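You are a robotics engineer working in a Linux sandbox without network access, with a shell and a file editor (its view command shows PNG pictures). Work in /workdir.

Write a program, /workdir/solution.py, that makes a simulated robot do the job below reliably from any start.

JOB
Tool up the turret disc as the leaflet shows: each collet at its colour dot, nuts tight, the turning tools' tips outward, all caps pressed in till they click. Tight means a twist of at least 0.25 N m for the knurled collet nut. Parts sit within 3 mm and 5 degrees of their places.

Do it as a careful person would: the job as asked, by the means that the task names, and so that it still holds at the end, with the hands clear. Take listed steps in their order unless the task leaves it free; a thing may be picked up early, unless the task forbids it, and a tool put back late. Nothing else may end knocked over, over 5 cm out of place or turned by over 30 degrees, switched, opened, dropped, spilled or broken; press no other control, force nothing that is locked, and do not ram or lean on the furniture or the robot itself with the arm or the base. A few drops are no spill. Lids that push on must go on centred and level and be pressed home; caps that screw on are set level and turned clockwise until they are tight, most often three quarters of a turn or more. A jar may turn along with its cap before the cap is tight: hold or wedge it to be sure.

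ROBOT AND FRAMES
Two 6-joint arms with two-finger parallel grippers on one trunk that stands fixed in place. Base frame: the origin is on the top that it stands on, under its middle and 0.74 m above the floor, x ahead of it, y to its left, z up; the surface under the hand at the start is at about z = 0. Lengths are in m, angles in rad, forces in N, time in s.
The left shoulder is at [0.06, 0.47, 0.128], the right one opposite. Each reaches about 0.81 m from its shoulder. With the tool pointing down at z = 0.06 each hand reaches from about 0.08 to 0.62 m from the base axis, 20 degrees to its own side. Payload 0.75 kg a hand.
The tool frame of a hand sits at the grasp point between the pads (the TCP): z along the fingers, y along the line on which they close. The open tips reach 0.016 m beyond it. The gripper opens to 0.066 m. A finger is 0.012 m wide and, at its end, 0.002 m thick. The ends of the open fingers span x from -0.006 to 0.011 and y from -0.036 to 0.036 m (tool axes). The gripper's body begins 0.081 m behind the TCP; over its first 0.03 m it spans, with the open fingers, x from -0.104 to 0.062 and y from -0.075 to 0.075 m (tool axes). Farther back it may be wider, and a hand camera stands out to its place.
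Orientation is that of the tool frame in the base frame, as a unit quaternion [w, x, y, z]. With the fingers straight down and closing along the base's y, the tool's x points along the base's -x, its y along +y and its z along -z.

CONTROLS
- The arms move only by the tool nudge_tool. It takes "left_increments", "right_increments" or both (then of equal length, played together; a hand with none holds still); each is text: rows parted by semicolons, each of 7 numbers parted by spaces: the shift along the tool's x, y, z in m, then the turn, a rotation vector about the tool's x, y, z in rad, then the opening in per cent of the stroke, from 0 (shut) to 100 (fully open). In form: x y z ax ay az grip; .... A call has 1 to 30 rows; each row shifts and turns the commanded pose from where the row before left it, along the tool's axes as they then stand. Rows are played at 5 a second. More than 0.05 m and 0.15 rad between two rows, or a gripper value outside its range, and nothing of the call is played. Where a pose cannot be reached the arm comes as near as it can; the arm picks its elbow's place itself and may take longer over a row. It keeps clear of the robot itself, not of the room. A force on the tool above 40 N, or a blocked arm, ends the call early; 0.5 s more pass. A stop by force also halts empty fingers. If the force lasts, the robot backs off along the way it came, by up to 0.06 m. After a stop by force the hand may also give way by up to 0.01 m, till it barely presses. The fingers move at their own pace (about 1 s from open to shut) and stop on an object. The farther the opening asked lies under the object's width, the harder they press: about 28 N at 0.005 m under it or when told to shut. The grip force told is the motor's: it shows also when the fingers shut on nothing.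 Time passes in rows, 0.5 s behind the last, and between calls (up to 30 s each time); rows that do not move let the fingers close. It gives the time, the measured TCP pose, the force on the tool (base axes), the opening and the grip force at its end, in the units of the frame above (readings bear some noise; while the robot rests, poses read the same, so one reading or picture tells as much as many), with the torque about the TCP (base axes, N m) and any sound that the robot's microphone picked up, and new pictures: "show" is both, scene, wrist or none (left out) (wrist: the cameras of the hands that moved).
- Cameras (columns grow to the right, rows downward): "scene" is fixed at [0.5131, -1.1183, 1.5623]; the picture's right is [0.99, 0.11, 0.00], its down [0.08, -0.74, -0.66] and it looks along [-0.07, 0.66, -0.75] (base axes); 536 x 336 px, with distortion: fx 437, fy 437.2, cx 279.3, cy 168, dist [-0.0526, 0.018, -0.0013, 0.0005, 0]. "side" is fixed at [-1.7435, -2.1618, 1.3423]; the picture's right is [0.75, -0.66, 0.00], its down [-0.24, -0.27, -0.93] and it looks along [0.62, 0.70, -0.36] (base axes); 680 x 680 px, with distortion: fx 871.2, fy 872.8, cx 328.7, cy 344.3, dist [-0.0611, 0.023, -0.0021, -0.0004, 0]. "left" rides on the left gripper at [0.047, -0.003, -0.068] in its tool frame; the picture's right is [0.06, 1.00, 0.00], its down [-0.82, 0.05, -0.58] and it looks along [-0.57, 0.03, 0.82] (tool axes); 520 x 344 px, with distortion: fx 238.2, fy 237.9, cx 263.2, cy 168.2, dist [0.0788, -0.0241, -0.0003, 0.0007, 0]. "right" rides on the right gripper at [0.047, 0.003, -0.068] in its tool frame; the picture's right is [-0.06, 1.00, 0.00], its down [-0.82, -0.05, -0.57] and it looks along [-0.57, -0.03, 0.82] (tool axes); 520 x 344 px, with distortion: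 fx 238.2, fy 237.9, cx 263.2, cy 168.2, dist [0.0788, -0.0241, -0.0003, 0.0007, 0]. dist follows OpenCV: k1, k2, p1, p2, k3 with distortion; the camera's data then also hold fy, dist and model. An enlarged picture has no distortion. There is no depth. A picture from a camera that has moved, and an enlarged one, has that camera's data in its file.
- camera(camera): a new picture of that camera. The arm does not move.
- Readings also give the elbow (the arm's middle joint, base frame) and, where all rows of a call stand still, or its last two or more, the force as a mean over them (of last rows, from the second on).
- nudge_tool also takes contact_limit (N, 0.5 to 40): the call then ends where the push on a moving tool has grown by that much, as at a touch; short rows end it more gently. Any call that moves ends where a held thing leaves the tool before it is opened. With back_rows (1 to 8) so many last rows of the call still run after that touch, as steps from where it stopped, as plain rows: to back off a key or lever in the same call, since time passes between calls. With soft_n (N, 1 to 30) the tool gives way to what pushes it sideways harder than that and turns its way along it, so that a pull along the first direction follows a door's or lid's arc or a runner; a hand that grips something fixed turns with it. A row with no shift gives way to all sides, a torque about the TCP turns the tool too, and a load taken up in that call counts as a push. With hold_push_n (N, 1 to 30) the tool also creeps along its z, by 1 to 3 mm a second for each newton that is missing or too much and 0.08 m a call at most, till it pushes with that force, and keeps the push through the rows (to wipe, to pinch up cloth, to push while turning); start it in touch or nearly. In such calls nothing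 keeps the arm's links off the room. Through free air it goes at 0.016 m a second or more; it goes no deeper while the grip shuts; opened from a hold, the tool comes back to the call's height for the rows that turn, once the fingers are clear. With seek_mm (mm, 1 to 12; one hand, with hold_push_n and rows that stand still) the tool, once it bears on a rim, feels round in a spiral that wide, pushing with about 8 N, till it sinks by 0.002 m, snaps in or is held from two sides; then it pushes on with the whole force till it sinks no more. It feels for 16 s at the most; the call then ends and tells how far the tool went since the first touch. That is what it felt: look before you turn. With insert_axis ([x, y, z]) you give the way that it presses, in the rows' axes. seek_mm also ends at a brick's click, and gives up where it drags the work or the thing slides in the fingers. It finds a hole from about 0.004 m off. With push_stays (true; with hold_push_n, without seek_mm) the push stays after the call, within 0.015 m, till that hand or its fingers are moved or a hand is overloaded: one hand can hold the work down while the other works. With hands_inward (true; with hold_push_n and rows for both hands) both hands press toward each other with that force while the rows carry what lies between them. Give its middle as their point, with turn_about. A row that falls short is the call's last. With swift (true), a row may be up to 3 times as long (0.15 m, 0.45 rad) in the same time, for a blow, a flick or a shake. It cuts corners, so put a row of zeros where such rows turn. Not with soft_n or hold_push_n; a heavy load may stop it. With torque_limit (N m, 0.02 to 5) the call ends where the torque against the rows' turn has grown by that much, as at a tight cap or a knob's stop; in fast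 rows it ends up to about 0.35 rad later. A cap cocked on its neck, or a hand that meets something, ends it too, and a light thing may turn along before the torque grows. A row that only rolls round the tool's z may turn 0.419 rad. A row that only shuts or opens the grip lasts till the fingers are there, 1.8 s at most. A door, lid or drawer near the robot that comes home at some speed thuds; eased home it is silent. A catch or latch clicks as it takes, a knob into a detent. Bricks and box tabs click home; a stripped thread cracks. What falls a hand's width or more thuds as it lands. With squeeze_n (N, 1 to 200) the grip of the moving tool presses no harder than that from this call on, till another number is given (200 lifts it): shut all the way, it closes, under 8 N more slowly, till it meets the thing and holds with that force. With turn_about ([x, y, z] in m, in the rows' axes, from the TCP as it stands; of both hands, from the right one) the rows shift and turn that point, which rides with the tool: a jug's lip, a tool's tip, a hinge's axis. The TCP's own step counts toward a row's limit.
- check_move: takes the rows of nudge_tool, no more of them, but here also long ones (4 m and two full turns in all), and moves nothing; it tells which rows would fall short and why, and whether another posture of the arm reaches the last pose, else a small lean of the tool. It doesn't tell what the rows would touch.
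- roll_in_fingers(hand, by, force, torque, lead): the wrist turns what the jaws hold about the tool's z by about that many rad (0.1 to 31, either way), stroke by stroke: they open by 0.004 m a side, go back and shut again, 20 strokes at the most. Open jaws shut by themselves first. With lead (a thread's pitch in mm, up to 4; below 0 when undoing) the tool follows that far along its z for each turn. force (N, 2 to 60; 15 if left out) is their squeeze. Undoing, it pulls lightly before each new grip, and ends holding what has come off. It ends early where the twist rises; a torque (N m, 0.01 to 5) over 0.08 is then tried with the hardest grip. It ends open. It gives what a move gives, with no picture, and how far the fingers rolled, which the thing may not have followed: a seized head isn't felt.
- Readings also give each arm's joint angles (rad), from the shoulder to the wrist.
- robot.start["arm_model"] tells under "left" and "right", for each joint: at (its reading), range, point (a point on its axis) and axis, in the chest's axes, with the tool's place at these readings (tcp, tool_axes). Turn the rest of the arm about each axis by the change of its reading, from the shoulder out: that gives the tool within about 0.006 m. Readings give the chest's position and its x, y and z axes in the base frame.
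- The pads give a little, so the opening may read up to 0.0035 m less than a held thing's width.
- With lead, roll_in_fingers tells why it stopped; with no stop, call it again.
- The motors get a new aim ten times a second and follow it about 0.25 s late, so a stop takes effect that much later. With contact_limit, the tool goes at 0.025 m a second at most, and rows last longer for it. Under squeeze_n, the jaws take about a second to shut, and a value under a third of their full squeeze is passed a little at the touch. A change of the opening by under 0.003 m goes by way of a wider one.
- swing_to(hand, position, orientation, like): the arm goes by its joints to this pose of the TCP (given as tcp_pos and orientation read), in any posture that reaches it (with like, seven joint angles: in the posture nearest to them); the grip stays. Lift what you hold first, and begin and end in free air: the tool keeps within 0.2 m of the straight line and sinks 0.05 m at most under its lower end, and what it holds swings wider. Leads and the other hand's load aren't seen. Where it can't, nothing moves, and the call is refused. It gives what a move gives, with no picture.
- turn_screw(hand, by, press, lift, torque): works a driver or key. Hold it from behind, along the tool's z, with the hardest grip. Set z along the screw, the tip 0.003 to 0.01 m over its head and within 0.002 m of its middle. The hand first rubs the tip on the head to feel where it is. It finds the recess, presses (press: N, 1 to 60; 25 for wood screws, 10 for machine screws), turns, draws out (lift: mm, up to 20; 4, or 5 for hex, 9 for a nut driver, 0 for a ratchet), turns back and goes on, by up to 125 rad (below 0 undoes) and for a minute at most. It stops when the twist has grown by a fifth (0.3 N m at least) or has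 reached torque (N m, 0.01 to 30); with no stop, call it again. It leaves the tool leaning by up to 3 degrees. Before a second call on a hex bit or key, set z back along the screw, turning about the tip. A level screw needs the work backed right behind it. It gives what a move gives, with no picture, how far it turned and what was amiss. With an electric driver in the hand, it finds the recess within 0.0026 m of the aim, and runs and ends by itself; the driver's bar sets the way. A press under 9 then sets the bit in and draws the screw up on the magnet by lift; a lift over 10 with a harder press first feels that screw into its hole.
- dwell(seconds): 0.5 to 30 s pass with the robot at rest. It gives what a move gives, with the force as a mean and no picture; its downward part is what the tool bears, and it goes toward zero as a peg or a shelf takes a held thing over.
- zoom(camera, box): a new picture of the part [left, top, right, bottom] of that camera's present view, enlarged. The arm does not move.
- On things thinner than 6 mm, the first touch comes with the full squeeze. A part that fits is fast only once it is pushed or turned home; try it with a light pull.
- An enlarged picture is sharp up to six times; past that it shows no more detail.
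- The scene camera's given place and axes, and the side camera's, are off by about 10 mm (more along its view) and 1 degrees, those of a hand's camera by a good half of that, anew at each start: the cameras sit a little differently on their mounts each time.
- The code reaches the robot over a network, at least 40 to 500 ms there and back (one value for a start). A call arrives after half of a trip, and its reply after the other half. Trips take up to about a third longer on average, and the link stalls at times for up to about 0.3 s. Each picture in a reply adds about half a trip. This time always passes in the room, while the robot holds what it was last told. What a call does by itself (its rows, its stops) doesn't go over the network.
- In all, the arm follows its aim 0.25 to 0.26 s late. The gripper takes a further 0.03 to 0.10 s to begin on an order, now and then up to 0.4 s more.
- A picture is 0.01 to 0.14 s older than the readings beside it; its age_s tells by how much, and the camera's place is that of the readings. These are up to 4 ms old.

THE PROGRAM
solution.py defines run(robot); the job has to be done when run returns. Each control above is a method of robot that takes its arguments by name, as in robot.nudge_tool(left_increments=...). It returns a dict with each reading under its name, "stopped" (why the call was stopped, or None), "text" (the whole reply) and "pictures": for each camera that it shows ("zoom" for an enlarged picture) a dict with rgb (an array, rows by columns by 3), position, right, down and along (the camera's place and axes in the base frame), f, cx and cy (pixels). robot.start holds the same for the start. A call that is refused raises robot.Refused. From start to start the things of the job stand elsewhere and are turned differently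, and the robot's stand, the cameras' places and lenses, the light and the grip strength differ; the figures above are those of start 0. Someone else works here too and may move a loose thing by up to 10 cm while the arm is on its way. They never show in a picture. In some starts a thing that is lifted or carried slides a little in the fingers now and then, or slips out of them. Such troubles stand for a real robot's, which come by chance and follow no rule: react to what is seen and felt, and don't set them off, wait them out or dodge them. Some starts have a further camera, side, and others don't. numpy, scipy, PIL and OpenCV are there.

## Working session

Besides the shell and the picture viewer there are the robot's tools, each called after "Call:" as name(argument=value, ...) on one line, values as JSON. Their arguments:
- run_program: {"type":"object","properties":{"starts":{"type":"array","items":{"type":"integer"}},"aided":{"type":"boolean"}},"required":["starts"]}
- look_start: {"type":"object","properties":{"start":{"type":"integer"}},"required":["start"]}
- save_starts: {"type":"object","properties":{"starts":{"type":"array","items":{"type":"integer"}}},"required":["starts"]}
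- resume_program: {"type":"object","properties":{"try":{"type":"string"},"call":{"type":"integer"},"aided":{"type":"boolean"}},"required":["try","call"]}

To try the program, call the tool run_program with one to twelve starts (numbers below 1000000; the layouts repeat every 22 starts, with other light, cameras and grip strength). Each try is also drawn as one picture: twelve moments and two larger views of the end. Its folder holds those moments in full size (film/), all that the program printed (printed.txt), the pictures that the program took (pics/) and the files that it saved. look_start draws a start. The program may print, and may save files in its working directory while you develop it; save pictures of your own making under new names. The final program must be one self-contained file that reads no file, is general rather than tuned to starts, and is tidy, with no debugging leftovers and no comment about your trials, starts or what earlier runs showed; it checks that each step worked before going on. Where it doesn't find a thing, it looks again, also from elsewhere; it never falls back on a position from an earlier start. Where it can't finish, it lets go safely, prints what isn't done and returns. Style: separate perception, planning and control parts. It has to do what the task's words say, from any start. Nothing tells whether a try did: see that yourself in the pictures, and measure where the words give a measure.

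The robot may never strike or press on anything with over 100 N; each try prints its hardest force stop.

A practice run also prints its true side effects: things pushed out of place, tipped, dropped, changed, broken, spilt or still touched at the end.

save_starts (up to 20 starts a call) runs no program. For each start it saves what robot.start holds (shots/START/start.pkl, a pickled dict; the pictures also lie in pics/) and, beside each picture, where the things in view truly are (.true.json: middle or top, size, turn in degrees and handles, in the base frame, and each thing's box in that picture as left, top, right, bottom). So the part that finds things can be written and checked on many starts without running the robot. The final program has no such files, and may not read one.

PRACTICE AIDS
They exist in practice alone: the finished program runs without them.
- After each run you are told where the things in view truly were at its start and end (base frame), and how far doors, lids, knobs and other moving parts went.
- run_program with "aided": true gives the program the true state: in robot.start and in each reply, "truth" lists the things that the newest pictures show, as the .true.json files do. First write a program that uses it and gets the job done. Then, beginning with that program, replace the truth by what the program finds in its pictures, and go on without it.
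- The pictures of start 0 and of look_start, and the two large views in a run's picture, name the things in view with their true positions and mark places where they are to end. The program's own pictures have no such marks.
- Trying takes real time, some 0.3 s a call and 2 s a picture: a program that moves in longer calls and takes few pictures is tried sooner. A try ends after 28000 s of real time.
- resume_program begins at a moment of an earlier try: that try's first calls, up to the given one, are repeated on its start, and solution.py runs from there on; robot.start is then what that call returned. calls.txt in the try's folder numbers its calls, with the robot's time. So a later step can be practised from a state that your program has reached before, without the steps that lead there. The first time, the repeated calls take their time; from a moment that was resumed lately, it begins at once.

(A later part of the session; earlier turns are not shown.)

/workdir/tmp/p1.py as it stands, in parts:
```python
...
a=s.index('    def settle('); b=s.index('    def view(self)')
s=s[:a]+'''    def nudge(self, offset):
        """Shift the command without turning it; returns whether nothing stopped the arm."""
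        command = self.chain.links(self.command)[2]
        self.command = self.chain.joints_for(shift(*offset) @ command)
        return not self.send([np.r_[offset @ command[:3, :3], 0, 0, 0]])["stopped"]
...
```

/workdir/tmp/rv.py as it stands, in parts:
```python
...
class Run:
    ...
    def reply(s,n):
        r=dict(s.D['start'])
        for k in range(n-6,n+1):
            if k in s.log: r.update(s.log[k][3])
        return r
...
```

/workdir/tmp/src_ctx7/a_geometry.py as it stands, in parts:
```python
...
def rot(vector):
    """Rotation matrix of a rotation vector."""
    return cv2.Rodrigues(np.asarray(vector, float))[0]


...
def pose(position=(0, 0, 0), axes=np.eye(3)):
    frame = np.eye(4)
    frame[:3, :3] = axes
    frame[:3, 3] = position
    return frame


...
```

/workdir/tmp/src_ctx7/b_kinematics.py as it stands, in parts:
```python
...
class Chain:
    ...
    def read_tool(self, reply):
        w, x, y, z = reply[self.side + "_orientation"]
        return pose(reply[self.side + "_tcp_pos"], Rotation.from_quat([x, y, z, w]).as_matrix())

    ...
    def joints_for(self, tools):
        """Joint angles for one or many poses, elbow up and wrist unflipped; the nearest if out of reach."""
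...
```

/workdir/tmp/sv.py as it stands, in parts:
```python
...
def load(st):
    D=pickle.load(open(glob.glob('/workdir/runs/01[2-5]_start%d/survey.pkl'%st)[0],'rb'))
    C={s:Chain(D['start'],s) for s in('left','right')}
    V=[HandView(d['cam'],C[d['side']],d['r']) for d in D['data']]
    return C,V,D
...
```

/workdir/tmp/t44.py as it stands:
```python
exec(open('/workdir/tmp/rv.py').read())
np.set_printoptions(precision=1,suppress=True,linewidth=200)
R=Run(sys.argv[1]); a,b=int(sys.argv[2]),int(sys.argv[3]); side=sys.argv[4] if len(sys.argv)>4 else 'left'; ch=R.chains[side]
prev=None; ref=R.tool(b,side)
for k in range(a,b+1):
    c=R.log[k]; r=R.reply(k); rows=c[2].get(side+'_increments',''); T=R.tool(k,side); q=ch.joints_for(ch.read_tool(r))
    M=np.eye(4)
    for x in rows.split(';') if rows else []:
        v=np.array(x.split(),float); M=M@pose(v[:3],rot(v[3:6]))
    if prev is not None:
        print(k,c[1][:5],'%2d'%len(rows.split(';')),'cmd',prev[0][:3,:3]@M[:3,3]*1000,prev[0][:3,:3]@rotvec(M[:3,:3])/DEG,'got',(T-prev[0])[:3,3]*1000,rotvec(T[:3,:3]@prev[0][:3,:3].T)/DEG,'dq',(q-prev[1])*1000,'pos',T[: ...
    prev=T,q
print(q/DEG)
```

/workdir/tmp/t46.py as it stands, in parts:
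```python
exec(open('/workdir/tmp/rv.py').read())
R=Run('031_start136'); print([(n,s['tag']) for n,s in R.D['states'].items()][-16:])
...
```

```bash
cd /workdir/runs/033_start136/.link; python - <<'E'
import json,numpy as np
from scipy.spatial.transform import Rotation as R
prev=None
for n in list(range(884,922))+list(range(1041,1108)):
    c=json.load(open('call%d'%n))
    try: a=json.load(open('answer%d'%n))
    except Exception as e: print(n,e); continue
    if n==884: print(list(a.keys()))
    d=a.get('result',a); d=d.get('reply',d) if isinstance(d,dict) else d
    if 'left_orientation' not in d: print(n,c['name'],str(a)[:200]); continue
    w,x,y,z=d['left_orientation']; M=R.from_quat([x,y,z,w]).as_matrix(); h=np.degrees(np.arctan2(M[1,0],M[0,0]))
    rows=c['input'].get('left_increments','').split(';')
    cmd=sum(float(r.split()[5]) for r in rows if r)
    print(n,c['name'][:5],len(rows),'cmd %.1f'%np.degrees(cmd),'dh %.1f'%(0 if prev is None else -((h-prev+180)%360-180)),np.round(np.array(d['left_tcp_pos'])*1000,1),d['left_wrist_force'],d['left_wrist_torque'],'gap %.1f'%(d['left_finger_gap']*1000),d['t'],(d.get('stopped') or '')[:50],d.get('heard') or '')
    prev=h
E
```

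```text
['stopped', 'text', 't', 'left_tcp_pos', 'left_orientation', 'left_wrist_force', 'left_wrist_torque', 'left_finger_gap', 'left_finger_force', 'left_joint angles', 'left_elbow', 'right_tcp_pos', 'right_orientation', 'right_wrist_force', 'right_wrist_torque', 'right_finger_gap', 'right_finger_force', 'right_joint angles', 'right_elbow', "left joints allow a turn about the tool's z of", 'chest position', 'chest axes', 'pictures']
884 nudge 1 cmd 0.0 dh 0.0 [319.  202.4 146.1] [0.4, -0.2, 3.5] [0.2, 0.12, -0.07] gap 54.5 1215.9  
885 nudge 1 cmd 0.0 dh -0.1 [318.5 202.1 134.4] [0.8, 0.0, 4.0] [0.21, 0.16, -0.06] gap 54.5 1216.9  
886 nudge 1 cmd 0.0 dh 0.1 [317.1 200.6 124.9] [1.1, -0.4, 3.8] [0.17, 0.16, -0.03] gap 54.5 1217.8  
887 nudge 1 cmd 0.0 dh -0.0 [317.  200.6 123. ] [1.9, -1.2, 5.8] [0.38, 0.45, -0.09] gap 41.2 1219.4  
888 nudge 30 cmd 134.5 dh 134.4 [316.8 198.  121.4] [-4.0, 5.2, -1.5] [-0.15, -0.03, 0.08] gap 41.2 1226.1  
889 nudge 16 cmd 74.7 dh 75.3 [315.  199.6 120.9] [7.7, -8.3, -1.7] [0.24, 0.08, 0.04] gap 40.9 1233.2  
890 nudge 1 cmd 0.0 dh 0.4 [314.8 199.3 122.9] [5.4, -6.6, -0.1] [-0.07, -0.01, 0.02] gap 53.9 1234.2  
891 nudge 30 cmd -142.7 dh -142.4 [319.2 199.7 122.2] [6.9, -7.1, 0.2] [0.21, 0.14, -0.08] gap 53.9 1241.0  
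892 nudge 16 cmd -67.2 dh -67.9 [317.8 201.4 126.1] [6.4, -6.3, -0.5] [0.03, 0.14, -0.01] gap 53.9 1244.8  
893 nudge 1 cmd 0.0 dh -0.2 [318.  201.6 126.2] [5.8, -6.8, 0.1] [0.1, 0.14, 0.0] gap 40.9 1246.4  
894 nudge 30 cmd 135.2 dh 134.8 [316.9 197.6 123.8] [-3.8, 3.5, 7.6] [0.23, 0.2, 0.1] gap 40.9 1253.1  
895 nudge 16 cmd 74.7 dh 75.0 [314.3 199.2 123.6] [4.9, -5.7, 1.9] [0.11, 0.13, 0.11] gap 40.9 1257.0  
896 nudge 1 cmd 0.0 dh 0.2 [314.3 199.2 123.3] [4.9, -5.9, 1.7] [0.14, 0.22, 0.06] gap 53.9 1258.1  
897 nudge 30 cmd -142.7 dh -142.0 [318.8 198.1 120.9] [5.3, -4.8, -1.9] [0.02, -0.12, -0.05] gap 53.9 1264.8  
898 nudge 16 cmd -67.2 dh -68.0 [317.5 202.4 123.8] [4.8, -4.9, -1.1] [0.05, 0.03, 0.0] gap 53.9 1268.8  
899 nudge 1 cmd 0.0 dh -0.2 [318.  202.1 124.3] [5.8, -4.0, 0.1] [0.11, 0.22, -0.04] gap 40.9 1270.4  
900 nudge 30 cmd 135.2 dh 135.3 [316.8 197.4 122.1] [0.2, -0.6, 10.1] [0.23, 0.28, 0.04] gap 40.9 1278.3  
901 nudge 16 cmd 74.7 dh 75.1 [313.3 198.8 121.9] [6.6, -7.0, 1.6] [0.24, 0.32, 0.07] gap 40.9 1282.2  
902 nudge 1 cmd 0.0 dh 0.4 [313.2 199.2 121.4] [5.2, -6.0, -0.7] [-0.04, 0.05, 0.01] gap 53.9 1283.3  
903 nudge 30 cmd -142.7 dh -142.2 [318.6 198.8 121.3] [8.1, -7.2, -0.2] [0.21, 0.13, -0.05] gap 53.9 1290.0  
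904 nudge 16 cmd -67.2 dh -68.3 [318.6 202.7 124.1] [5.7, -5.6, 0.5] [0.08, 0.15, -0.01] gap 53.9 1293.9  
905 nudge 1 cmd 0.0 dh -0.3 [318.5 202.5 124.2] [6.0, -4.9, 0.2] [0.1, 0.19, -0.05] gap 40.9 1295.7  
906 nudge 30 cmd 135.2 dh 135.7 [317.  196.2 121.9] [-0.7, 0.4, 9.1] [0.32, 0.33, 0.03] gap 40.6 1306.0  
907 nudge 16 cmd 74.7 dh 74.7 [313.  198.4 121.6] [4.6, -6.4, 3.7] [0.39, 0.44, 0.07] gap 40.3 1310.2  
908 nudge 1 cmd 0.0 dh 0.5 [313.  198.5 121.2] [4.3, -6.5, 1.2] [0.12, 0.24, 0.06] gap 54.2 1311.3  
909 nudge 30 cmd -142.7 dh -142.7 [318.8 199.7 119.9] [8.6, -7.0, 0.8] [0.19, 0.14, -0.04] gap 54.2 1318.0  
910 nudge 16 cmd -67.2 dh -67.4 [318.5 202.9 122.4] [7.1, -6.5, 0.0] [0.21, 0.13, -0.09] gap 54.2 1322.0  
911 nudge 1 cmd 0.0 dh -0.4 [318.8 202.9 122.7] [5.9, -5.1, 0.1] [0.16, 0.18, -0.04] gap 40.0 1323.1  
912 nudge 30 cmd 135.0 dh 134.9 [317.2 196.2 120.6] [1.6, -1.8, 8.1] [0.04, 0.43, 0.11] gap 40.0 1331.0  
913 nudge 16 cmd 74.7 dh 74.8 [312.7 198.5 120.5] [3.4, -3.2, 0.8] [0.02, 0.22, 0.09] gap 40.0 1334.8  
914 nudge 1 cmd 0.0 dh 0.5 [312.9 198.7 120. ] [4.8, -5.3, 1.2] [0.18, 0.19, 0.07] gap 53.9 1336.0  
915 nudge 30 cmd -142.7 dh -142.2 [318.  198.8 119.1] [6.0, -7.5, 0.7] [0.22, 0.14, -0.06] gap 53.9 1342.8  
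916 nudge 16 cmd -67.2 dh -67.7 [318.4 202.2 121.3] [7.1, -6.3, 0.5] [0.23, 0.14, -0.1] gap 53.9 1346.7  
917 nudge 1 cmd 0.0 dh -0.3 [318.4 202.2 121.4] [4.9, -4.5, -0.5] [0.14, 0.19, -0.05] gap 40.0 1348.5  
918 nudge 30 cmd 135.2 dh 58.8 [319.3 199.5 120.5] [-3.4, 3.6, 0.3] [-0.35, -0.34, -0.01] gap 40.0 1353.7 stopped in row 14 (left hand): the torque grew by  
919 nudge 3 cmd 0.0 dh -0.1 [319.3 199.4 120.5] [-3.7, 3.8, 1.2] [-0.38, -0.29, -0.01] gap 40.0 1355.0  
920 nudge 1 cmd 0.0 dh -0.3 [319.8 199.1 120.1] [-0.3, 0.5, -0.8] [-0.19, -0.18, 0.06] gap 53.9 1356.0  
921 nudge 2 cmd -0.4 dh 0.0 [320.6 198.4 132.8] [0.0, -0.6, -6.3] [-0.26, -0.12, 0.01] gap 53.9 1357.1  
1041 zoom {'stopped': None, 'text': '2.91 times; it has an f, cx and cy of its own', '2.91 times; it has an f, cx and cy of its own': '', 'pictures': {'zoom': 'pics/1100_zoom'}}
1042 nudge 2 cmd -0.2 dh 3.0 [375.   29.1 167.4] [1.1, -2.2, 2.6] [0.33, 0.1, 0.07] gap 53.9 1493.4  
1043 nudge 1 cmd 0.0 dh 0.2 [377.3  26.8 155.7] [1.2, -2.3, 4.0] [0.25, 0.09, 0.05] gap 53.9 1494.3  
1044 nudge 1 cmd 0.0 dh 0.0 [381.   28.5 144.6] [0.9, -1.8, 3.3] [0.31, 0.08, 0.03] gap 53.9 1495.1  
1045 nudge 1 cmd 0.0 dh -0.0 [384.6  27.7 132.2] [-0.5, 0.2, 3.0] [0.23, 0.06, 0.05] gap 53.9 1496.0  
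1046 nudge 1 cmd 0.0 dh 0.1 [388.1  26.4 122. ] [0.1, -1.6, 4.8] [0.23, 0.11, 0.04] gap 53.9 1496.9  
1047 nudge 1 cmd 0.0 dh 0.0 [388.1  26.5 121.1] [-3.7, 6.0, 2.7] [-0.26, -0.07, -0.1] gap 40.3 1498.7  
1048 nudge 22 cmd 100.6 dh 104.1 [390.3  26.8 123.9] [-8.8, 7.8, 1.3] [-0.32, -0.27, 0.07] gap 40.0 1505.0  
1049 nudge 1 cmd 0.0 dh 0.2 [392.8  29.6 118.6] [-7.0, 7.7, -1.5] [-0.11, -0.23, 0.09] gap 54.2 1506.0  
1050 nudge 22 cmd -100.9 dh -104.8 [387.8  28.3 116.2] [-1.9, 1.1, 1.9] [0.14, 0.18, 0.05] gap 54.2 1511.1  
1051 nudge 1 cmd 0.0 dh -0.1 [387.7  26.6 116.6] [-2.5, 5.6, -0.1] [-0.33, 0.14, -0.06] gap 41.2 1512.9  
1052 nudge 22 cmd 100.8 dh 105.1 [390.7  27.2 119.3] [-7.1, 7.1, -2.1] [-0.31, -0.46, 0.14] gap 41.2 1518.4  
1053 nudge 1 cmd 0.0 dh -0.3 [393.5  29.5 118.9] [3.2, -4.4, 3.3] [0.22, 0.11, -0.09] gap 54.2 1519.5  
1054 nudge 22 cmd -100.9 dh -104.8 [389.1  29.3 118. ] [-6.5, 11.3, -2.4] [-0.26, -0.04, -0.06] gap 54.2 1524.6  
1055 nudge 1 cmd 0.0 dh 0.1 [388.   26.6 118. ] [-0.6, 1.3, 1.4] [0.19, 0.01, 0.04] gap 40.3 1526.4  
1056 nudge 22 cmd 100.8 dh 104.5 [390.   26.6 120.8] [-7.8, 8.4, -1.3] [-0.32, -0.4, 0.15] gap 40.3 1531.9  
1057 nudge 1 cmd 0.0 dh -0.2 [390.9  27.5 119.8] [-8.8, 9.6, -2.6] [-0.19, -0.23, 0.09] gap 54.2 1533.0  
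1058 nudge 22 cmd -100.9 dh -104.4 [387.3  26.3 116.1] [-7.0, 10.5, -3.6] [-0.27, -0.05, -0.06] gap 54.2 1538.0  
1059 nudge 1 cmd 0.0 dh -0.1 [387.3  26.4 116.2] [-1.7, 2.2, 2.7] [-0.05, 0.21, -0.01] gap 41.2 1539.6  
1060 nudge 22 cmd 100.9 dh 104.8 [390.2  27.2 118.8] [-8.5, 9.0, -0.5] [-0.14, -0.45, 0.13] gap 41.2 1545.1  
1061 nudge 1 cmd 0.0 dh -0.1 [389.1  26.9 118.7] [-8.1, 8.3, -1.7] [-0.13, -0.24, 0.08] gap 54.2 1546.2  
1062 nudge 22 cmd -100.9 dh -105.0 [387.5  26.7 117.6] [-3.6, 6.0, -0.5] [-0.01, 0.08, -0.01] gap 54.2 1551.4  
1063 nudge 1 cmd 0.0 dh 0.0 [387.1  26.3 117.7] [-7.1, 11.8, -0.4] [-0.23, -0.29, -0.07] gap 40.0 1553.4  
1064 nudge 22 cmd 101.0 dh 104.9 [390.6  27.3 120.4] [-9.3, 10.2, -0.8] [-0.22, -0.35, 0.14] gap 40.0 1558.8  
1065 nudge 1 cmd 0.0 dh -0.1 [390.4  27.3 118.4] [-6.4, 7.2, 0.0] [-0.1, -0.21, 0.06] gap 54.2 1560.4  
1066 nudge 22 cmd -100.9 dh -104.6 [387.4  27.7 117.2] [-7.3, 11.7, -2.4] [-0.28, -0.08, -0.05] gap 54.2 1565.5  
1067 nudge 1 cmd 0.0 dh -0.1 [386.9  26.4 117.2] [-5.7, 8.3, -1.2] [-0.18, -0.25, -0.05] gap 41.2 1567.1  
1068 nudge 22 cmd 101.0 dh 105.2 [390.7  27.4 120.1] [-9.1, 9.7, 0.3] [-0.1, -0.44, 0.11] gap 41.2 1573.0  
1069 nudge 1 cmd 0.0 dh 0.1 [391.2  26.9 120. ] [1.5, 0.1, 1.7] [0.23, 0.15, -0.09] gap 54.2 1574.0  
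1070 nudge 22 cmd -100.9 dh -104.8 [386.4  27.  116.3] [-7.1, 11.4, -3.1] [-0.27, -0.07, -0.07] gap 54.2 1579.1  
1071 nudge 1 cmd 0.0 dh -0.6 [386.4  26.7 116.5] [-6.7, 11.1, 0.0] [-0.31, -0.23, -0.1] gap 40.3 1580.7  
1072 nudge 22 cmd 100.8 dh 104.8 [391.1  28.  119.1] [-9.4, 8.7, -1.5] [-0.17, -0.42, 0.14] gap 40.0 1586.6  
1073 nudge 1 cmd 0.0 dh -0.0 [391.1  27.9 118.9] [-5.1, 5.7, -0.4] [0.07, -0.07, 0.03] gap 54.2 1587.7  
1074 nudge 22 cmd -100.9 dh -104.8 [386.4  27.1 117.3] [-7.7, 11.0, -2.2] [-0.27, -0.06, -0.06] gap 54.2 1592.7  
1075 nudge 1 cmd 0.0 dh -0.1 [386.5  26.6 117.5] [-3.7, 3.7, 0.5] [-0.21, -0.21, -0.05] gap 41.2 1594.5  
1076 nudge 22 cmd 101.1 dh 105.2 [390.9  27.8 120.5] [-10.7, 11.5, 1.2] [-0.05, -0.41, 0.12] gap 41.2 1601.2  
1077 nudge 1 cmd 0.0 dh -0.0 [391.2  27.9 118.7] [-5.2, 5.8, 0.2] [0.22, 0.12, -0.08] gap 54.2 1602.3  
1078 nudge 22 cmd -100.9 dh -104.8 [387.8  27.  115.8] [-0.8, 2.9, 0.7] [0.16, 0.19, 0.07] gap 54.2 1607.4  
1079 nudge 1 cmd 0.0 dh -0.1 [387.8  26.7 115.8] [-7.0, 11.8, 0.0] [-0.28, -0.29, -0.06] gap 40.3 1608.5  
1080 nudge 22 cmd 100.9 dh 104.8 [390.2  26.6 118.4] [-8.3, 8.9, 0.8] [-0.28, -0.3, 0.13] gap 40.0 1614.4  
1081 nudge 1 cmd 0.0 dh -0.1 [390.6  28.3 117. ] [-8.0, 8.6, -1.6] [-0.27, -0.12, 0.08] gap 54.2 1615.5  
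1082 nudge 22 cmd -100.9 dh -104.7 [387.1  27.6 115.3] [-7.0, 11.3, -2.8] [-0.28, -0.08, -0.07] gap 54.2 1620.5  
1083 nudge 1 cmd 0.0 dh 0.1 [386.8  26.8 115.7] [-4.9, 7.7, -0.2] [0.05, -0.17, 0.0] gap 41.2 1622.3  
1084 nudge 22 cmd 100.9 dh 105.0 [390.9  27.8 118.6] [-9.1, 8.9, -0.2] [-0.11, -0.52, 0.11] gap 41.2 1627.4  
1085 nudge 1 cmd 0.0 dh 0.0 [390.9  28.3 116.7] [-8.1, 8.1, -2.3] [-0.25, -0.12, 0.04] gap 54.2 1628.5  
1086 nudge 22 cmd -100.9 dh -105.2 [387.   27.3 114.9] [-7.0, 12.0, -1.3] [-0.25, -0.08, -0.05] gap 54.2 1633.6  
1087 nudge 1 cmd 0.0 dh -0.1 [387.   26.6 115.1] [-1.0, 3.4, 2.0] [-0.15, 0.17, 0.0] gap 40.3 1635.4  
1088 nudge 22 cmd 101.0 dh 47.8 [388.   27.6 117. ] [-0.1, -0.3, 4.0] [-0.29, 0.19, -0.14] gap 40.0 1641.7 stopped in row 14 (left hand): the torque grew by  
1089 nudge 3 cmd 0.0 dh -0.3 [387.9  27.6 117. ] [1.7, -1.1, 1.0] [-0.08, 0.22, -0.07] gap 40.0 1642.9  
1090 nudge 1 cmd 0.0 dh -0.0 [387.9  27.6 116.9] [-2.7, 3.6, -1.9] [-0.16, -0.2, -0.03] gap 53.9 1644.0  
1091 nudge 2 cmd 0.0 dh -0.1 [387.9  27.7 116.9] [-2.1, 4.0, -1.9] [-0.13, -0.19, 0.0] gap 53.9 1645.1  
1092 nudge 11 cmd -46.1 dh -47.3 [387.2  27.2 115.8] [-7.2, 11.5, -2.1] [-0.26, -0.02, -0.08] gap 53.9 1648.0  
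1093 nudge 1 cmd 0.0 dh -0.4 [387.2  26.5 115.8] [1.9, -3.8, 6.0] [-0.01, 0.34, -0.02] gap 41.2 1649.8  
1094 nudge 2 cmd 2.9 dh 1.3 [387.7  26.2 115.8] [1.6, -3.7, 6.0] [0.05, 0.29, 0.24] gap 41.2 1650.8  
1095 nudge 2 cmd 2.9 dh 1.5 [387.9  26.  115.7] [3.6, -6.8, 6.3] [-0.09, 0.23, 0.46] gap 41.2 1651.9  
1096 nudge 2 cmd 2.9 dh 2.2 [388.1  25.9 115.7] [2.5, -6.8, 4.9] [-0.04, 0.14, 0.54] gap 41.2 1653.0  
1097 nudge 2 cmd 2.9 dh 3.1 [388.   25.8 115.7] [-4.1, 5.1, -0.2] [-0.46, -0.11, 0.42] gap 41.5 1654.0  
1098 nudge 2 cmd 2.9 dh 3.5 [387.9  25.6 115.7] [-4.1, 5.0, 1.2] [-0.54, -0.14, 0.31] gap 41.5 1655.1  
1099 nudge 2 cmd 2.9 dh 3.7 [388.1  25.3 116. ] [-2.5, 4.3, 2.4] [-0.46, -0.19, 0.25] gap 41.2 1656.3  
1100 nudge 2 cmd 2.9 dh 3.5 [387.8  25.1 116.1] [1.2, -1.4, 4.8] [-0.19, 0.21, 0.17] gap 40.9 1657.4  
1101 nudge 2 cmd 2.9 dh 1.9 [387.7  25.1 116.1] [-1.1, 1.4, 0.9] [-0.41, 0.16, 0.31] gap 40.9 1658.5  
1102 nudge 2 cmd 2.9 dh 1.7 [387.8  24.9 116.1] [-1.6, 1.5, 0.7] [-0.36, 0.18, 0.53] gap 40.9 1659.5  
1103 nudge 2 cmd 2.9 dh 1.7 [388.1  24.7 115.9] [2.3, -4.7, 2.7] [-0.43, 0.19, 0.72] gap 40.9 1660.6  
1104 nudge 2 cmd 2.9 dh 2.2 [388.2  24.6 116. ] [-4.2, 4.1, 0.7] [-0.64, -0.02, 0.78] gap 40.9 1661.7  
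1105 nudge 2 cmd 2.9 dh 2.9 [387.4  24.5 116. ] [-6.3, 8.0, 0.1] [-0.92, -0.04, 0.73] gap 41.5 1662.8  
1106 nudge 2 cmd 2.9 dh 2.2 [387.2  24.5 115.8] [-0.7, -3.0, 2.5] [-0.77, 0.19, 0.85] gap 41.5 1663.9  
1107 nudge 1 cmd 0.0 dh 7.0 [388.3  26.4 115.3] [-4.6, 7.1, -1.2] [-0.19, -0.2, -0.02] gap 53.6 1664.9  
```

```bash
cd /workdir && (python tmp/t44.py 033_start134 294 325 left; python tmp/t44.py 033_start136 506 532 right; python tmp/t44.py 033_start136 777 800 right) | grep -v "zoom\|camer" | sed -E 's/\] \[[^]]*\] got/] got/; s/\] \[[^]]*\] dq/] dq/' | cut -c1-170
```

```text
295 nudge 20 cmd [-139.1 -464.5    8.7] got [-135.  -457.9   36.1] dq [-906.    53.  -211.   -62.4  128.   510.1] pos [441.   81.3 130.2] F [-6.6  6.5 -5.5] 
298 nudge  1 cmd [-1.7  0.1 -4.9] got [ -1.5  -2.9 -13.2] dq [  2.1   1.9  41.5 -21.8 -51.7   6.2] pos [439.4  78.4 117. ] F [ 7.6 -9.6 -3.5] 
299 nudge  1 cmd [ 1.  -0.7 -4. ] got [ 0.7 -0.2  0.1] dq [ 0.7 -1.1  2.1 -0.4 -5.5 -0.9] pos [440.1  78.2 117.1] F [ 1.6 -0.9 -3.4] 
300 nudge  1 cmd [ 0.1  0.3 -4. ] got [ 1.2 -1.2 -0.7] dq [  0.5   0.1   3.   -1.  -12.1   2. ] pos [441.4  77.  116.4] F [-0.9  0.5 -3.9] 
301 nudge  1 cmd [ 0.1  0.2 -4. ] got [ 0.2 -0.3 -2. ] dq [ 0.3  0.3  6.6 -1.3 -9.4  1.1] pos [441.5  76.7 114.4] F [ 2.7 -2.7 -0.4] 
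302 nudge  1 cmd [ 0.1  0.2 -4. ] got [ 0.2 -0.2 -0.2] dq [-0.3 -0.2  1.2  0.8 -2.9 -0.4] pos [441.7  76.5 114.2] F [ 5.3 -5.6  9.2] 
303 nudge  2 cmd [-0.1 -0.6 27.4] got [-1.   2.6 11.1] dq [  2.2  -1.  -37.2  -0.2  55.6   0.4] pos [440.8  79.1 125.3] F [-3.9  4.2 -9.9] 
304 nudge  1 cmd [-0.  -1.  13.8] got [-0.   0.3 12.2] dq [  0.6  -2.2 -37.2  -0.7  41.3   2.6] pos [440.7  79.4 137.5] F [-4.   3.6 -9.1] 
305 nudge  1 cmd [ 0.  -0.4  1.6] got [0.2 0.  2. ] dq [-0.  -1.3 -4.3  0.8  3.7 -0.4] pos [441.   79.4 139.5] F [-4.   3.8 -9.7] 
308 nudge  1 cmd [ -3.7   1.8 -17.5] got [ -1.    0.4 -22.4] dq [ -0.4   3.6  68.5  -1.1 -70.5  -3.9] pos [440.   79.8 117.1] F [ 13.7 -13.2  -4.3] 
309 nudge  2 cmd [ 1.3 -2.4 20.3] got [-0.3  0.3 14.1] dq [  0.  -24.3  -3.4   0.1   6.4   3.4] pos [439.7  80.1 131.2] F [  2.6  -3.1 -11.2] 
310 nudge  1 cmd [ 0.8 -1.3  7.8] got [ 0.8 -0.9 10. ] dq [  0.7  -1.7 -29.9  -2.   26.3  -0.1] pos [440.6  79.2 141.3] F [  0.8  -0.6 -10.7] 
313 nudge  1 cmd [ -2.    2.6 -23.3] got [ -0.3  -1.5 -10.3] dq [ -3.5   0.   35.3   3.4 -43.   -3.4] pos [440.3  77.7 131. ] F [ 8.5 -7.9 -1.9] 
314 nudge  1 cmd [-0.6  1.1 -5. ] got [-1.1  1.2 -8.2] dq [  0.3   1.4  24.1  -0.8 -19.    1.1] pos [439.2  78.9 122.8] F [ 9.8 -8.9 -2.9] 
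315 nudge  1 cmd [ 0.7 -0.5 -0.5] got [-0.1  0.1 -0. ] dq [ 0.  -0.6  1.  -0.  -0.4  0. ] pos [439.1  79.  122.8] F [ 3.7 -3.3 -5.6] 
316 nudge  1 cmd [ 0.8 -0.6 -0.5] got [0.  0.  0.1] dq [ 0.  -0.  -0.3  0.   0.3 -0. ] pos [439.1  79.  122.9] F [-3.3  3.4 -7.3] 
317 nudge  1 cmd [ 0.8 -0.6 -0.5] got [ 0.2 -0.   0.6] dq [ 0.  -1.3  0.4  0.6 -1.1  0.7] pos [439.3  79.  123.5] F [-6.1  6.8 -9.5] 
318 nudge  1 cmd [ 0.5 -0.5 -1.1] got [ 0.7 -0.6  1.7] dq [ 0.2 -0.4 -4.4 -0.3  0.4  0.2] pos [439.9  78.4 125.2] F [-8.5  8.7 -8.8] 
319 nudge  1 cmd [-0.2  0.5 -5. ] got [ 1.6 -1.6  0.6] dq [-0.6  2.6 -5.3  1.6 -5.6 -2.7] pos [441.5  76.8 125.8] F [ 2.5 -2.9 -1.6] 
320 nudge  1 cmd [-2.2  2.3 -3.2] got [-2.2  2.  -9.6] dq [  0.4  -1.   32.7  -2.  -23.2   3.6] pos [439.4  78.8 116.2] F [ 7.5 -6.9 -3.3] 
321 nudge  1 cmd [ 0.4  0.1 -4. ] got [-0.   0.1 -3. ] dq [ -0.2  -0.3  10.9   0.6 -12.7  -0.7] pos [439.3  78.8 113.2] F [ 7.2 -7.2 -0.4] 
322 nudge  1 cmd [ 0.1  0.2 -4. ] got [ 0.6 -0.4 -1. ] dq [ 0.   2.1  0.   0.5 -3.8  2. ] pos [439.9  78.4 112.2] F [ 4.8 -4.9 -1. ] 
323 nudge  1 cmd [ 0.1  0.2 -4. ] got [-0.1 -0.2 -2.7] dq [ -0.8   0.3   8.8   1.  -11.1  -2.3] pos [439.8  78.2 109.5] F [ 4.1 -4.6 -0.3] 
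324 nudge  1 cmd [ 0.3  0.3 -8. ] got [-0.1 -0.1 -4.5] dq [  0.2  -0.4  16.5  -1.  -20.4   3.4] pos [439.7  78.1 104.9] F [ 0.4 -1.5 -0.4] 
325 nudge  1 cmd [ 0.3  0.3 -8. ] got [-0.1  0.1 -6.2] dq [  0.4   0.3  21.1  -1.2 -26.    3. ] pos [439.6  78.2  98.7] F [-1.4  0.6  1.7] 
[-44.9  32.4  68.2  -3.6  66.3   0.6]
507 nudge 10 cmd [-121.5  105.9   36.1] got [-115.2  112.5   59. ] dq [ 281.4  121.2 -396.5   58.8  253.2 -372. ] pos [245.7  32.  162.3] F [ -4.2 -11.9  -4.7] 
511 nudge  1 cmd [ 1.5 -4.  -8. ] got [ -1.   -2.3 -16.4] dq [ -0.3   1.6  50.6   1.5 -38.5  -6.3] pos [244.7  29.7 145.9] F [ 5.  11.8  0.8] 
512 nudge  2 cmd [ 1.1  0.4 18.1] got [ 1.7 -0.3 11.4] dq [ -0.9 -18.5  -4.7  -6.3   1.    5.2] pos [246.5  29.4 157.3] F [ 1.   4.8 -5. ] 
513 nudge  1 cmd [-0.9  0.7 12.6] got [ 0.2 -0.1 12.8] dq [ -0.6  -4.7 -34.3   0.6  33.1   9.8] pos [246.7  29.3 170.1] F [ 1.3  1.7 -4.5] 
517 nudge  1 cmd [  0.6  -1.2 -20.3] got [  1.8  -0.3 -14.1] dq [ -6.6  -1.6  50.1   8.7 -51.6 -14.7] pos [248.5  29.  156. ] F [ 2.8  5.9 -1. ] 
518 nudge  1 cmd [-0.7  0.7 -6.9] got [-0.8  0.7 -3.3] dq [  1.5  -0.4  12.    0.9 -14.5  -1.1] pos [247.7  29.7 152.7] F [ 4.5 10.4  1. ] 
519 nudge  1 cmd [-0.6  0.6 -1.8] got [-0.8 -0.3 -2.6] dq [ 1.6  0.2  8.  -1.  -5.6  2.2] pos [246.9  29.4 150.1] F [ 5.  10.3  1.4] 
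520 nudge  1 cmd [ 0.1  1.1 -0.5] got [-0.3  0.1  0.1] dq [ 0.6 -0.1 -0.1 -0.1  0.2  0.7] pos [246.6  29.5 150.2] F [ 1.4  2.7 -1.2] 
521 nudge  1 cmd [ 0.4  1.  -0.5] got [-0.4  0.3 -0.1] dq [ 1.   0.5 -0.5 -0.1 -0.1  1. ] pos [246.2  29.8 150.1] F [ 1.1  2.4 -1.1] 
522 nudge  1 cmd [ 0.8  0.7 -0.5] got [0.1 0.2 0.2] dq [-0.   0.9 -2.1 -0.   1.3  0.1] pos [246.3  30.  150.3] F [-2.4 -6.4 -4.3] 
523 nudge  1 cmd [ 0.7  0.5 -0.5] got [-0.   0.1  0.2] dq [-0.3 -1.9  2.8  1.  -3.7 -1.8] pos [246.2  30.1 150.5] F [-1.9 -4.5 -3.9] 
524 nudge  1 cmd [ 0.7  0.3 -0.5] got [0.2 0.7 1.6] dq [ 1.  -0.  -4.7 -2.3  1.2  1.5] pos [246.4  30.8 152.1] F [-3.8 -7.7 -3.7] 
525 nudge  1 cmd [ 0.8 -0.6 -4.9] got [ 0.6  1.2 -2.9] dq [ -0.4   0.3  10.    0.5 -17.4   1. ] pos [247.   32.1 149.2] F [2.3 5.6 1.4] 
526 nudge  1 cmd [-0.2 -2.1 -0.5] got [-0.7 -1.8 -5.8] dq [-0.4  0.6 17.2  1.  -8.6 -3.5] pos [246.4  30.2 143.5] F [4.4 9.  1.1] 
527 nudge  1 cmd [ 0.8  0.1 -3.9] got [-0.   0.  -2.4] dq [  0.3  -0.8   9.4  -0.7 -10.4  -1.7] pos [246.3  30.2 141.1] F [3.4 7.6 2.4] 
528 nudge  1 cmd [ 0.3 -0.  -4. ] got [ 0.2  0.2 -1.9] dq [-0.5 -0.5  7.5  1.  -9.6 -1.5] pos [246.5  30.4 139.2] F [3.  7.8 1.3] 
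529 nudge  1 cmd [ 0.6 -0.1 -8. ] got [-0.   0.2 -7.3] dq [  0.8   0.8  23.3  -1.6 -27.5  -1.5] pos [246.5  30.7 131.9] F [2.  5.6 2. ] 
530 nudge  1 cmd [ 0.7 -0.1 -8. ] got [ 0.9 -0.2 -3.5] dq [ -2.1   0.1  11.9   1.4 -14.5  -3.7] pos [247.3  30.5 128.4] F [0.9 1.5 3.2] 
531 nudge  1 cmd [ 0.7 -0.  -8. ] got [-0.3 -0.6 -7. ] dq [ -0.4  -1.2  25.8   1.5 -27.4  -1.6] pos [247.   29.9 121.4] F [-0.2  0.9  5.2] 
532 nudge  1 cmd [ 0.2 -0.  -2.4] got [-0.   0.1 -0. ] dq [ 0.1  0.4 -0.6 -0.   0.2  0.1] pos [247.   30.  121.4] F [ 1.  -0.2 10.4] 
[66.8 28.9 69.   5.8 73.  -7. ]
778 nudge 30 cmd [-16.8 256.1 -20.4] got [-18.6 256.9 -22.8] dq [  48.4  300.8 -161.1  771.  -994.2 1627.3] pos [313.9 191.5 195.2] F [ -7.  -11.   -1.3] 
779 nudge  2 cmd [2.4 5.7 0.5] got [1.9 6.3 3.9] dq [  2.7   6.7  -1.1  30.  -46.8  47.6] pos [315.8 197.8 199.1] F [ 0.7 -0.1  2.4] 
783 nudge  1 cmd [ 1.3 -7.6  1.6] got [ -0.9  -3.3 -18.4] dq [ -2.  -11.6  76.9  41.8 -38.7 -48.7] pos [314.9 194.6 180.7] F [ 9.4 16.3  1.3] 
784 nudge  2 cmd [ 1.1  1.  22.9] got [ 3.2 -1.  14.3] dq [ -3.5 -13.3 -13.3 -10.1   2.5  14.6] pos [318.1 193.6 195. ] F [ 2.5  3.7 -5.5] 
785 nudge  1 cmd [-0.8  1.3 10.9] got [ 0.9  0.3 16.4] dq [ -0.   -3.1 -43.  -27.9  24.6  37.3] pos [318.9 193.9 211.4] F [ 0.1  0.6 -4.2] 
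789 nudge  1 cmd [  1.1  -4.1 -22.1] got [ -2.1  -2.8 -23.9] dq [ -1.1 -10.9  94.1  61.4 -51.3 -78.2] pos [316.9 191.1 187.5] F [10.8 18.  -1.2] 
790 nudge  1 cmd [ 1.   0.4 -4.5] got [ 0.8 -1.2 -1.3] dq [ -2.7  -5.   15.6  16.   -8.7 -20.5] pos [317.7 189.9 186.2] F [ 9.3 15.  -1. ] 
791 nudge  1 cmd [-0.5  2.6 -0.6] got [0.9 0.7 2.9] dq [ 0.3 -1.  -3.9 -1.9 -4.9  7.2] pos [318.5 190.6 189.1] F [-2.  -3.2 -3.3] 
792 nudge  1 cmd [-1.4  1.4 -0.7] got [-1.5  0.9  2.8] dq [ 2.3 -1.3 -4.3  0.5  1.1  2.7] pos [317.  191.5 191.9] F [ 2.7  1.8 -0.9] 
793 nudge  1 cmd [ 0.5  0.2 -5. ] got [-0.1  1.3  1.7] dq [  0.3   1.3  -1.6  12.8  -6.9 -14.7] pos [317.  192.8 193.6] F [1.4 1.1 0.5] 
794 nudge  1 cmd [-0.3 -0.5  5.1] got [1.1 0.2 1.9] dq [-0.3  0.8 -6.9 -7.6  0.4 12.6] pos [318.1 193.  195.5] F [-5.2 -8.5 -2.5] 
795 nudge  1 cmd [ 0.3 -0.1 12.8] got [-1.1 -0.7 17. ] dq [  0.4  -1.2 -58.7 -51.7  53.6  56.9] pos [317.  192.3 212.5] F [ -7.2 -12.3  -4.4] 
799 nudge  2 cmd [  1.7  -3.3 -17.8] got [  0.2  -1.9 -18.1] dq [ -2.1   0.9  49.7  27.4 -23.5 -35. ] pos [317.2 190.4 194.4] F [1.9 3.7 0.3] 
800 nudge  1 cmd [ 0.7  1.7 -5. ] got [ 0.6  0.3 -2.2] dq [-0.7  4.5 -2.   0.8  0.3 -0.1] pos [317.7 190.6 192.2] F [ -6.  -10.4   0.5] 
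[ 59.8  43.7  47.8  45.   40.9 131.9]
```

```bash
cd /workdir && cat > tmp/t47.py <<'E'
exec(open('/workdir/tmp/rv.py').read())
np.set_printoptions(precision=0,suppress=True,linewidth=200,formatter={'float':lambda v:'%5.0f'%v})
R=Run(sys.argv[1]); a,b=int(sys.argv[2]),int(sys.argv[3]); side=sys.argv[4] if len(sys.argv)>4 else 'left'; ch=R.chains[side]
C=ch.read_tool(R.D['start']); pq=pc=None
for k in range(1,b+1):
    c=R.log[k]; r=R.reply(k); rows=c[2].get(side+'_increments','')
    if not rows: continue
    for x in rows.split(';'):
        v=np.array(x.split(),float); C=C@pose(v[:3],rot(v[3:6]))
    T=ch.read_tool(r)
    if c[3].get('stopped'): C=T
    q=ch.joints_for(T); cq=ch.joints_for(C)
    if k>=a and pq is not None: print(k,'%2d'%len(rows.split(';')),'dcmd',(cq-pc)*1e3,'dq',(q-pq)*1e3,'lead',(cq-q)*1e3,'z %.1f'%(T[2,3]*1e3),'%.1f'%(r['t']-pt))
    pq,pc,pt=q,cq,r['t']
E
python tmp/t47.py 033_start134 290 325 left; python tmp/t47.py 033_start136 772 800 right
```

```text
290  2 dcmd [   -1   -29   -29    -6    32     8] dq [   -0     0   -16     0    34    -1] lead [   -0   -23   -19    14    -3    -3] z 57.8 1.0
291  1 dcmd [   -1    -7   -37    -1    44     1] dq [   -0    -1   -38     1    43     0] lead [   -1   -28   -19    12    -2    -2] z 69.1 0.9
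292  1 dcmd [   -2   -13   -25    -0    39    -0] dq [   -0    -2   -26    -0    38     1] lead [   -2   -40   -18    12    -2    -3] z 77.3 0.8
293  1 dcmd [   -2   -11   -29    -0    40    -0] dq [    0   -12   -25    -1    39    -3] lead [   -4   -39   -22    13    -0    -1] z 90.4 0.8
294  1 dcmd [   -2    -1   -11     0    12    -1] dq [    0    -2    -9     0     9     0] lead [   -6   -38   -24    13     3    -3] z 94.0 0.8
295 20 dcmd [ -899    95  -200   -70   113   511] dq [ -906    53  -211   -62   128   510] lead [    1     4   -13     5   -12    -1] z 130.8 4.7
298  1 dcmd [    7   -15    46   -27   -45    12] dq [    2     2    42   -22   -52     6] lead [    6   -13    -9    -1    -5     4] z 117.9 1.3
299  1 dcmd [    0     8     0    -0    -8     1] dq [    1    -1     2    -0    -6    -1] lead [    5    -5   -10    -0    -8     5] z 118.0 0.8
300  1 dcmd [    0     2    10    -0   -12     1] dq [    1     0     3    -1   -12     2] lead [    5    -3    -3     0    -8     4] z 117.4 0.9
301  1 dcmd [    0     2    10    -0   -12     1] dq [    0     0     7    -1    -9     1] lead [    4    -1     0     2   -10     4] z 115.4 0.8
302  1 dcmd [    0     2    10    -0   -12     1] dq [   -0    -0     1     1    -3    -0] lead [    5     1     9     0   -19     5] z 115.2 0.8
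303  2 dcmd [    3   -23   -50    -2    60     2] dq [    2    -1   -37    -0    56     0] lead [    5   -21    -4    -1   -15     6] z 126.2 1.0
304  1 dcmd [   -0    -3   -42     1    44    -3] dq [    1    -2   -37    -1    41     3] lead [    5   -21    -8    -0   -12     1] z 138.4 0.9
305  1 dcmd [   -0     1    -6     0     6    -1] dq [   -0    -1    -4     1     4    -0] lead [    4   -20   -10    -1   -10     0] z 140.4 0.8
308  1 dcmd [   -5   -15    86     0   -78    -4] dq [   -0     4    69    -1   -70    -4] lead [    0   -38     7     0   -17     1] z 118.0 1.3
309  2 dcmd [   -0   -24   -22     3    15     3] dq [    0   -24    -3     0     6     3] lead [   -0   -38   -12     4    -8     0] z 132.3 1.0
310  1 dcmd [    0     3   -32     0    29    -2] dq [    1    -2   -30    -2    26    -0] lead [   -1   -34   -14     6    -6    -1] z 142.4 0.9
313  1 dcmd [   -2    12    55     0   -49    -4] dq [   -4     0    35     3   -43    -3] lead [    1   -22     6     3   -11    -1] z 132.1 1.5
314  1 dcmd [    0    -2    21    -0   -18     1] dq [    0     1    24    -1   -19     1] lead [    1   -25     3     4   -11    -1] z 123.9 0.8
315  1 dcmd [    0     4    -5    -0     1     0] dq [    0    -1     1    -0    -0     0] lead [    1   -21    -3     4    -9    -1] z 123.9 0.9
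316  1 dcmd [    0     4    -6    -0     2     0] dq [    0    -0    -0     0     0    -0] lead [    1   -16    -9     3    -8    -1] z 124.0 0.8
317  1 dcmd [    0     4    -6    -0     2     0] dq [    0    -1     0     1    -1     1] lead [    1   -11   -15     3    -5    -1] z 124.6 0.8
318  1 dcmd [   -0     4    -3     0    -1    -0] dq [    0    -0    -4    -0     0     0] lead [    1    -7   -14     3    -7    -1] z 126.3 0.9
319  1 dcmd [   -0     1    15    -0   -16     1] dq [   -1     3    -5     2    -6    -3] lead [    2    -8     7     1   -17     2] z 126.9 0.8
320  1 dcmd [   -0   -11    30    -0   -19     1] dq [    0    -1    33    -2   -23     4] lead [    1   -18     4     3   -13    -0] z 117.3 0.8
321  1 dcmd [    0     4     7    -0   -11     1] dq [   -0    -0    11     1   -13    -1] lead [    1   -14     0     2   -11     1] z 114.3 0.8
322  1 dcmd [    0     3     9    -0   -12     1] dq [    0     2     0     1    -4     2] lead [    1   -14     9     1   -19     0] z 113.3 0.9
323  1 dcmd [    0     3     9    -0   -11     1] dq [   -1     0     9     1   -11    -2] lead [    2   -11     9    -0   -19     3] z 110.6 0.8
324  1 dcmd [    0     6    16    -1   -23     2] dq [    0    -0    17    -1   -20     3] lead [    2    -5     9     0   -21     1] z 106.1 0.8
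325  1 dcmd [    0     7    15    -1   -22     2] dq [    0     0    21    -1   -26     3] lead [    2     2     3     1   -17    -0] z 99.9 0.9
772  1 dcmd [    0     0     0     0     0     0] dq [   -1     2     1    -3    -3    -0] lead [    1     4     9   -10    -1     7] z 65.6 1.2
773  1 dcmd [    0   -29    -8    12    17   -35] dq [    1    -2     0     5     4   -17] lead [   -0   -23     1    -3    12   -11] z 66.1 0.9
774  1 dcmd [   -1   -25   -15    11    18   -38] dq [    0   -24   -13    12    20   -38] lead [   -1   -24    -1    -4    10   -11] z 79.1 0.9
775  1 dcmd [   -0   -25   -15    11    18   -37] dq [    0   -29   -12    13    18   -45] lead [   -2   -20    -4    -6    11    -3] z 94.0 0.9
776  1 dcmd [   -0   -19   -12     8    15   -29] dq [   -1   -20   -12     8    15   -30] lead [   -1   -18    -4    -6    10    -1] z 105.6 0.9
777 30 dcmd [  -83   118  -866   994   513  1766] dq [  -81    94  -869   988   520  1759] lead [   -4     5    -1    -0     2     6] z 219.6 6.8
778 30 dcmd [   54   287  -138   786 -1013  1614] dq [   48   301  -161   771  -994  1627] lead [    2    -9    22    15   -17    -8] z 203.0 6.8
779  2 dcmd [    2    10    -1    26   -41    49] dq [    3     7    -1    30   -47    48] lead [    2    -6    22    10   -11    -6] z 206.8 1.0
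783  1 dcmd [   -7   -48    92    44   -45   -55] dq [   -2   -12    77    42   -39   -49] lead [   -3   -42    37    12   -17   -12] z 188.6 1.8
784  2 dcmd [   -4   -10   -42   -13    16    17] dq [   -4   -13   -13   -10     2    15] lead [   -3   -39     9     9    -4   -10] z 202.7 1.1
785  1 dcmd [    1     7   -49   -32    30    43] dq [   -0    -3   -43   -28    25    37] lead [   -3   -29     3     5     2    -4] z 218.9 0.9
789  1 dcmd [   -2   -17   102    63   -56   -77] dq [   -1   -11    94    61   -51   -78] lead [   -4   -35    11     7    -2    -2] z 195.4 1.7
790  1 dcmd [   -1     1    17    26   -18   -30] dq [   -3    -5    16    16    -9   -20] lead [   -2   -29    13    17   -12   -12] z 194.2 0.9
791  1 dcmd [    3    11   -18    -9     3    12] dq [    0    -1    -4    -2    -5     7] lead [    1   -17    -1    10    -4    -8] z 197.0 0.8
792  1 dcmd [    4     3    -4    -4    -2     5] dq [    2    -1    -4     1     1     3] lead [    2   -13    -1     6    -7    -5] z 199.8 1.1
793  1 dcmd [    0     3    11    13   -10   -16] dq [    0     1    -2    13    -7   -15] lead [    2   -11    12     6   -10    -7] z 201.5 0.9
794  1 dcmd [   -1    -4   -10   -12    10    15] dq [   -0     1    -7    -8     0    13] lead [    2   -15     8     1    -0    -4] z 203.3 0.9
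795  1 dcmd [   -4    14   -76   -54    64    68] dq [    0    -1   -59   -52    54    57] lead [   -3    -0    -9    -1    10     7] z 220.2 1.0
799  2 dcmd [   -1   -11    75    38   -41   -50] dq [   -2     1    50    27   -24   -35] lead [   -2   -12    17    10    -7    -8] z 202.3 2.0
800  1 dcmd [    1    10    -2     6    -6    -8] dq [   -1     5    -2     1     0    -0] lead [   -1    -7    17    15   -14   -16] z 200.1 0.9
```

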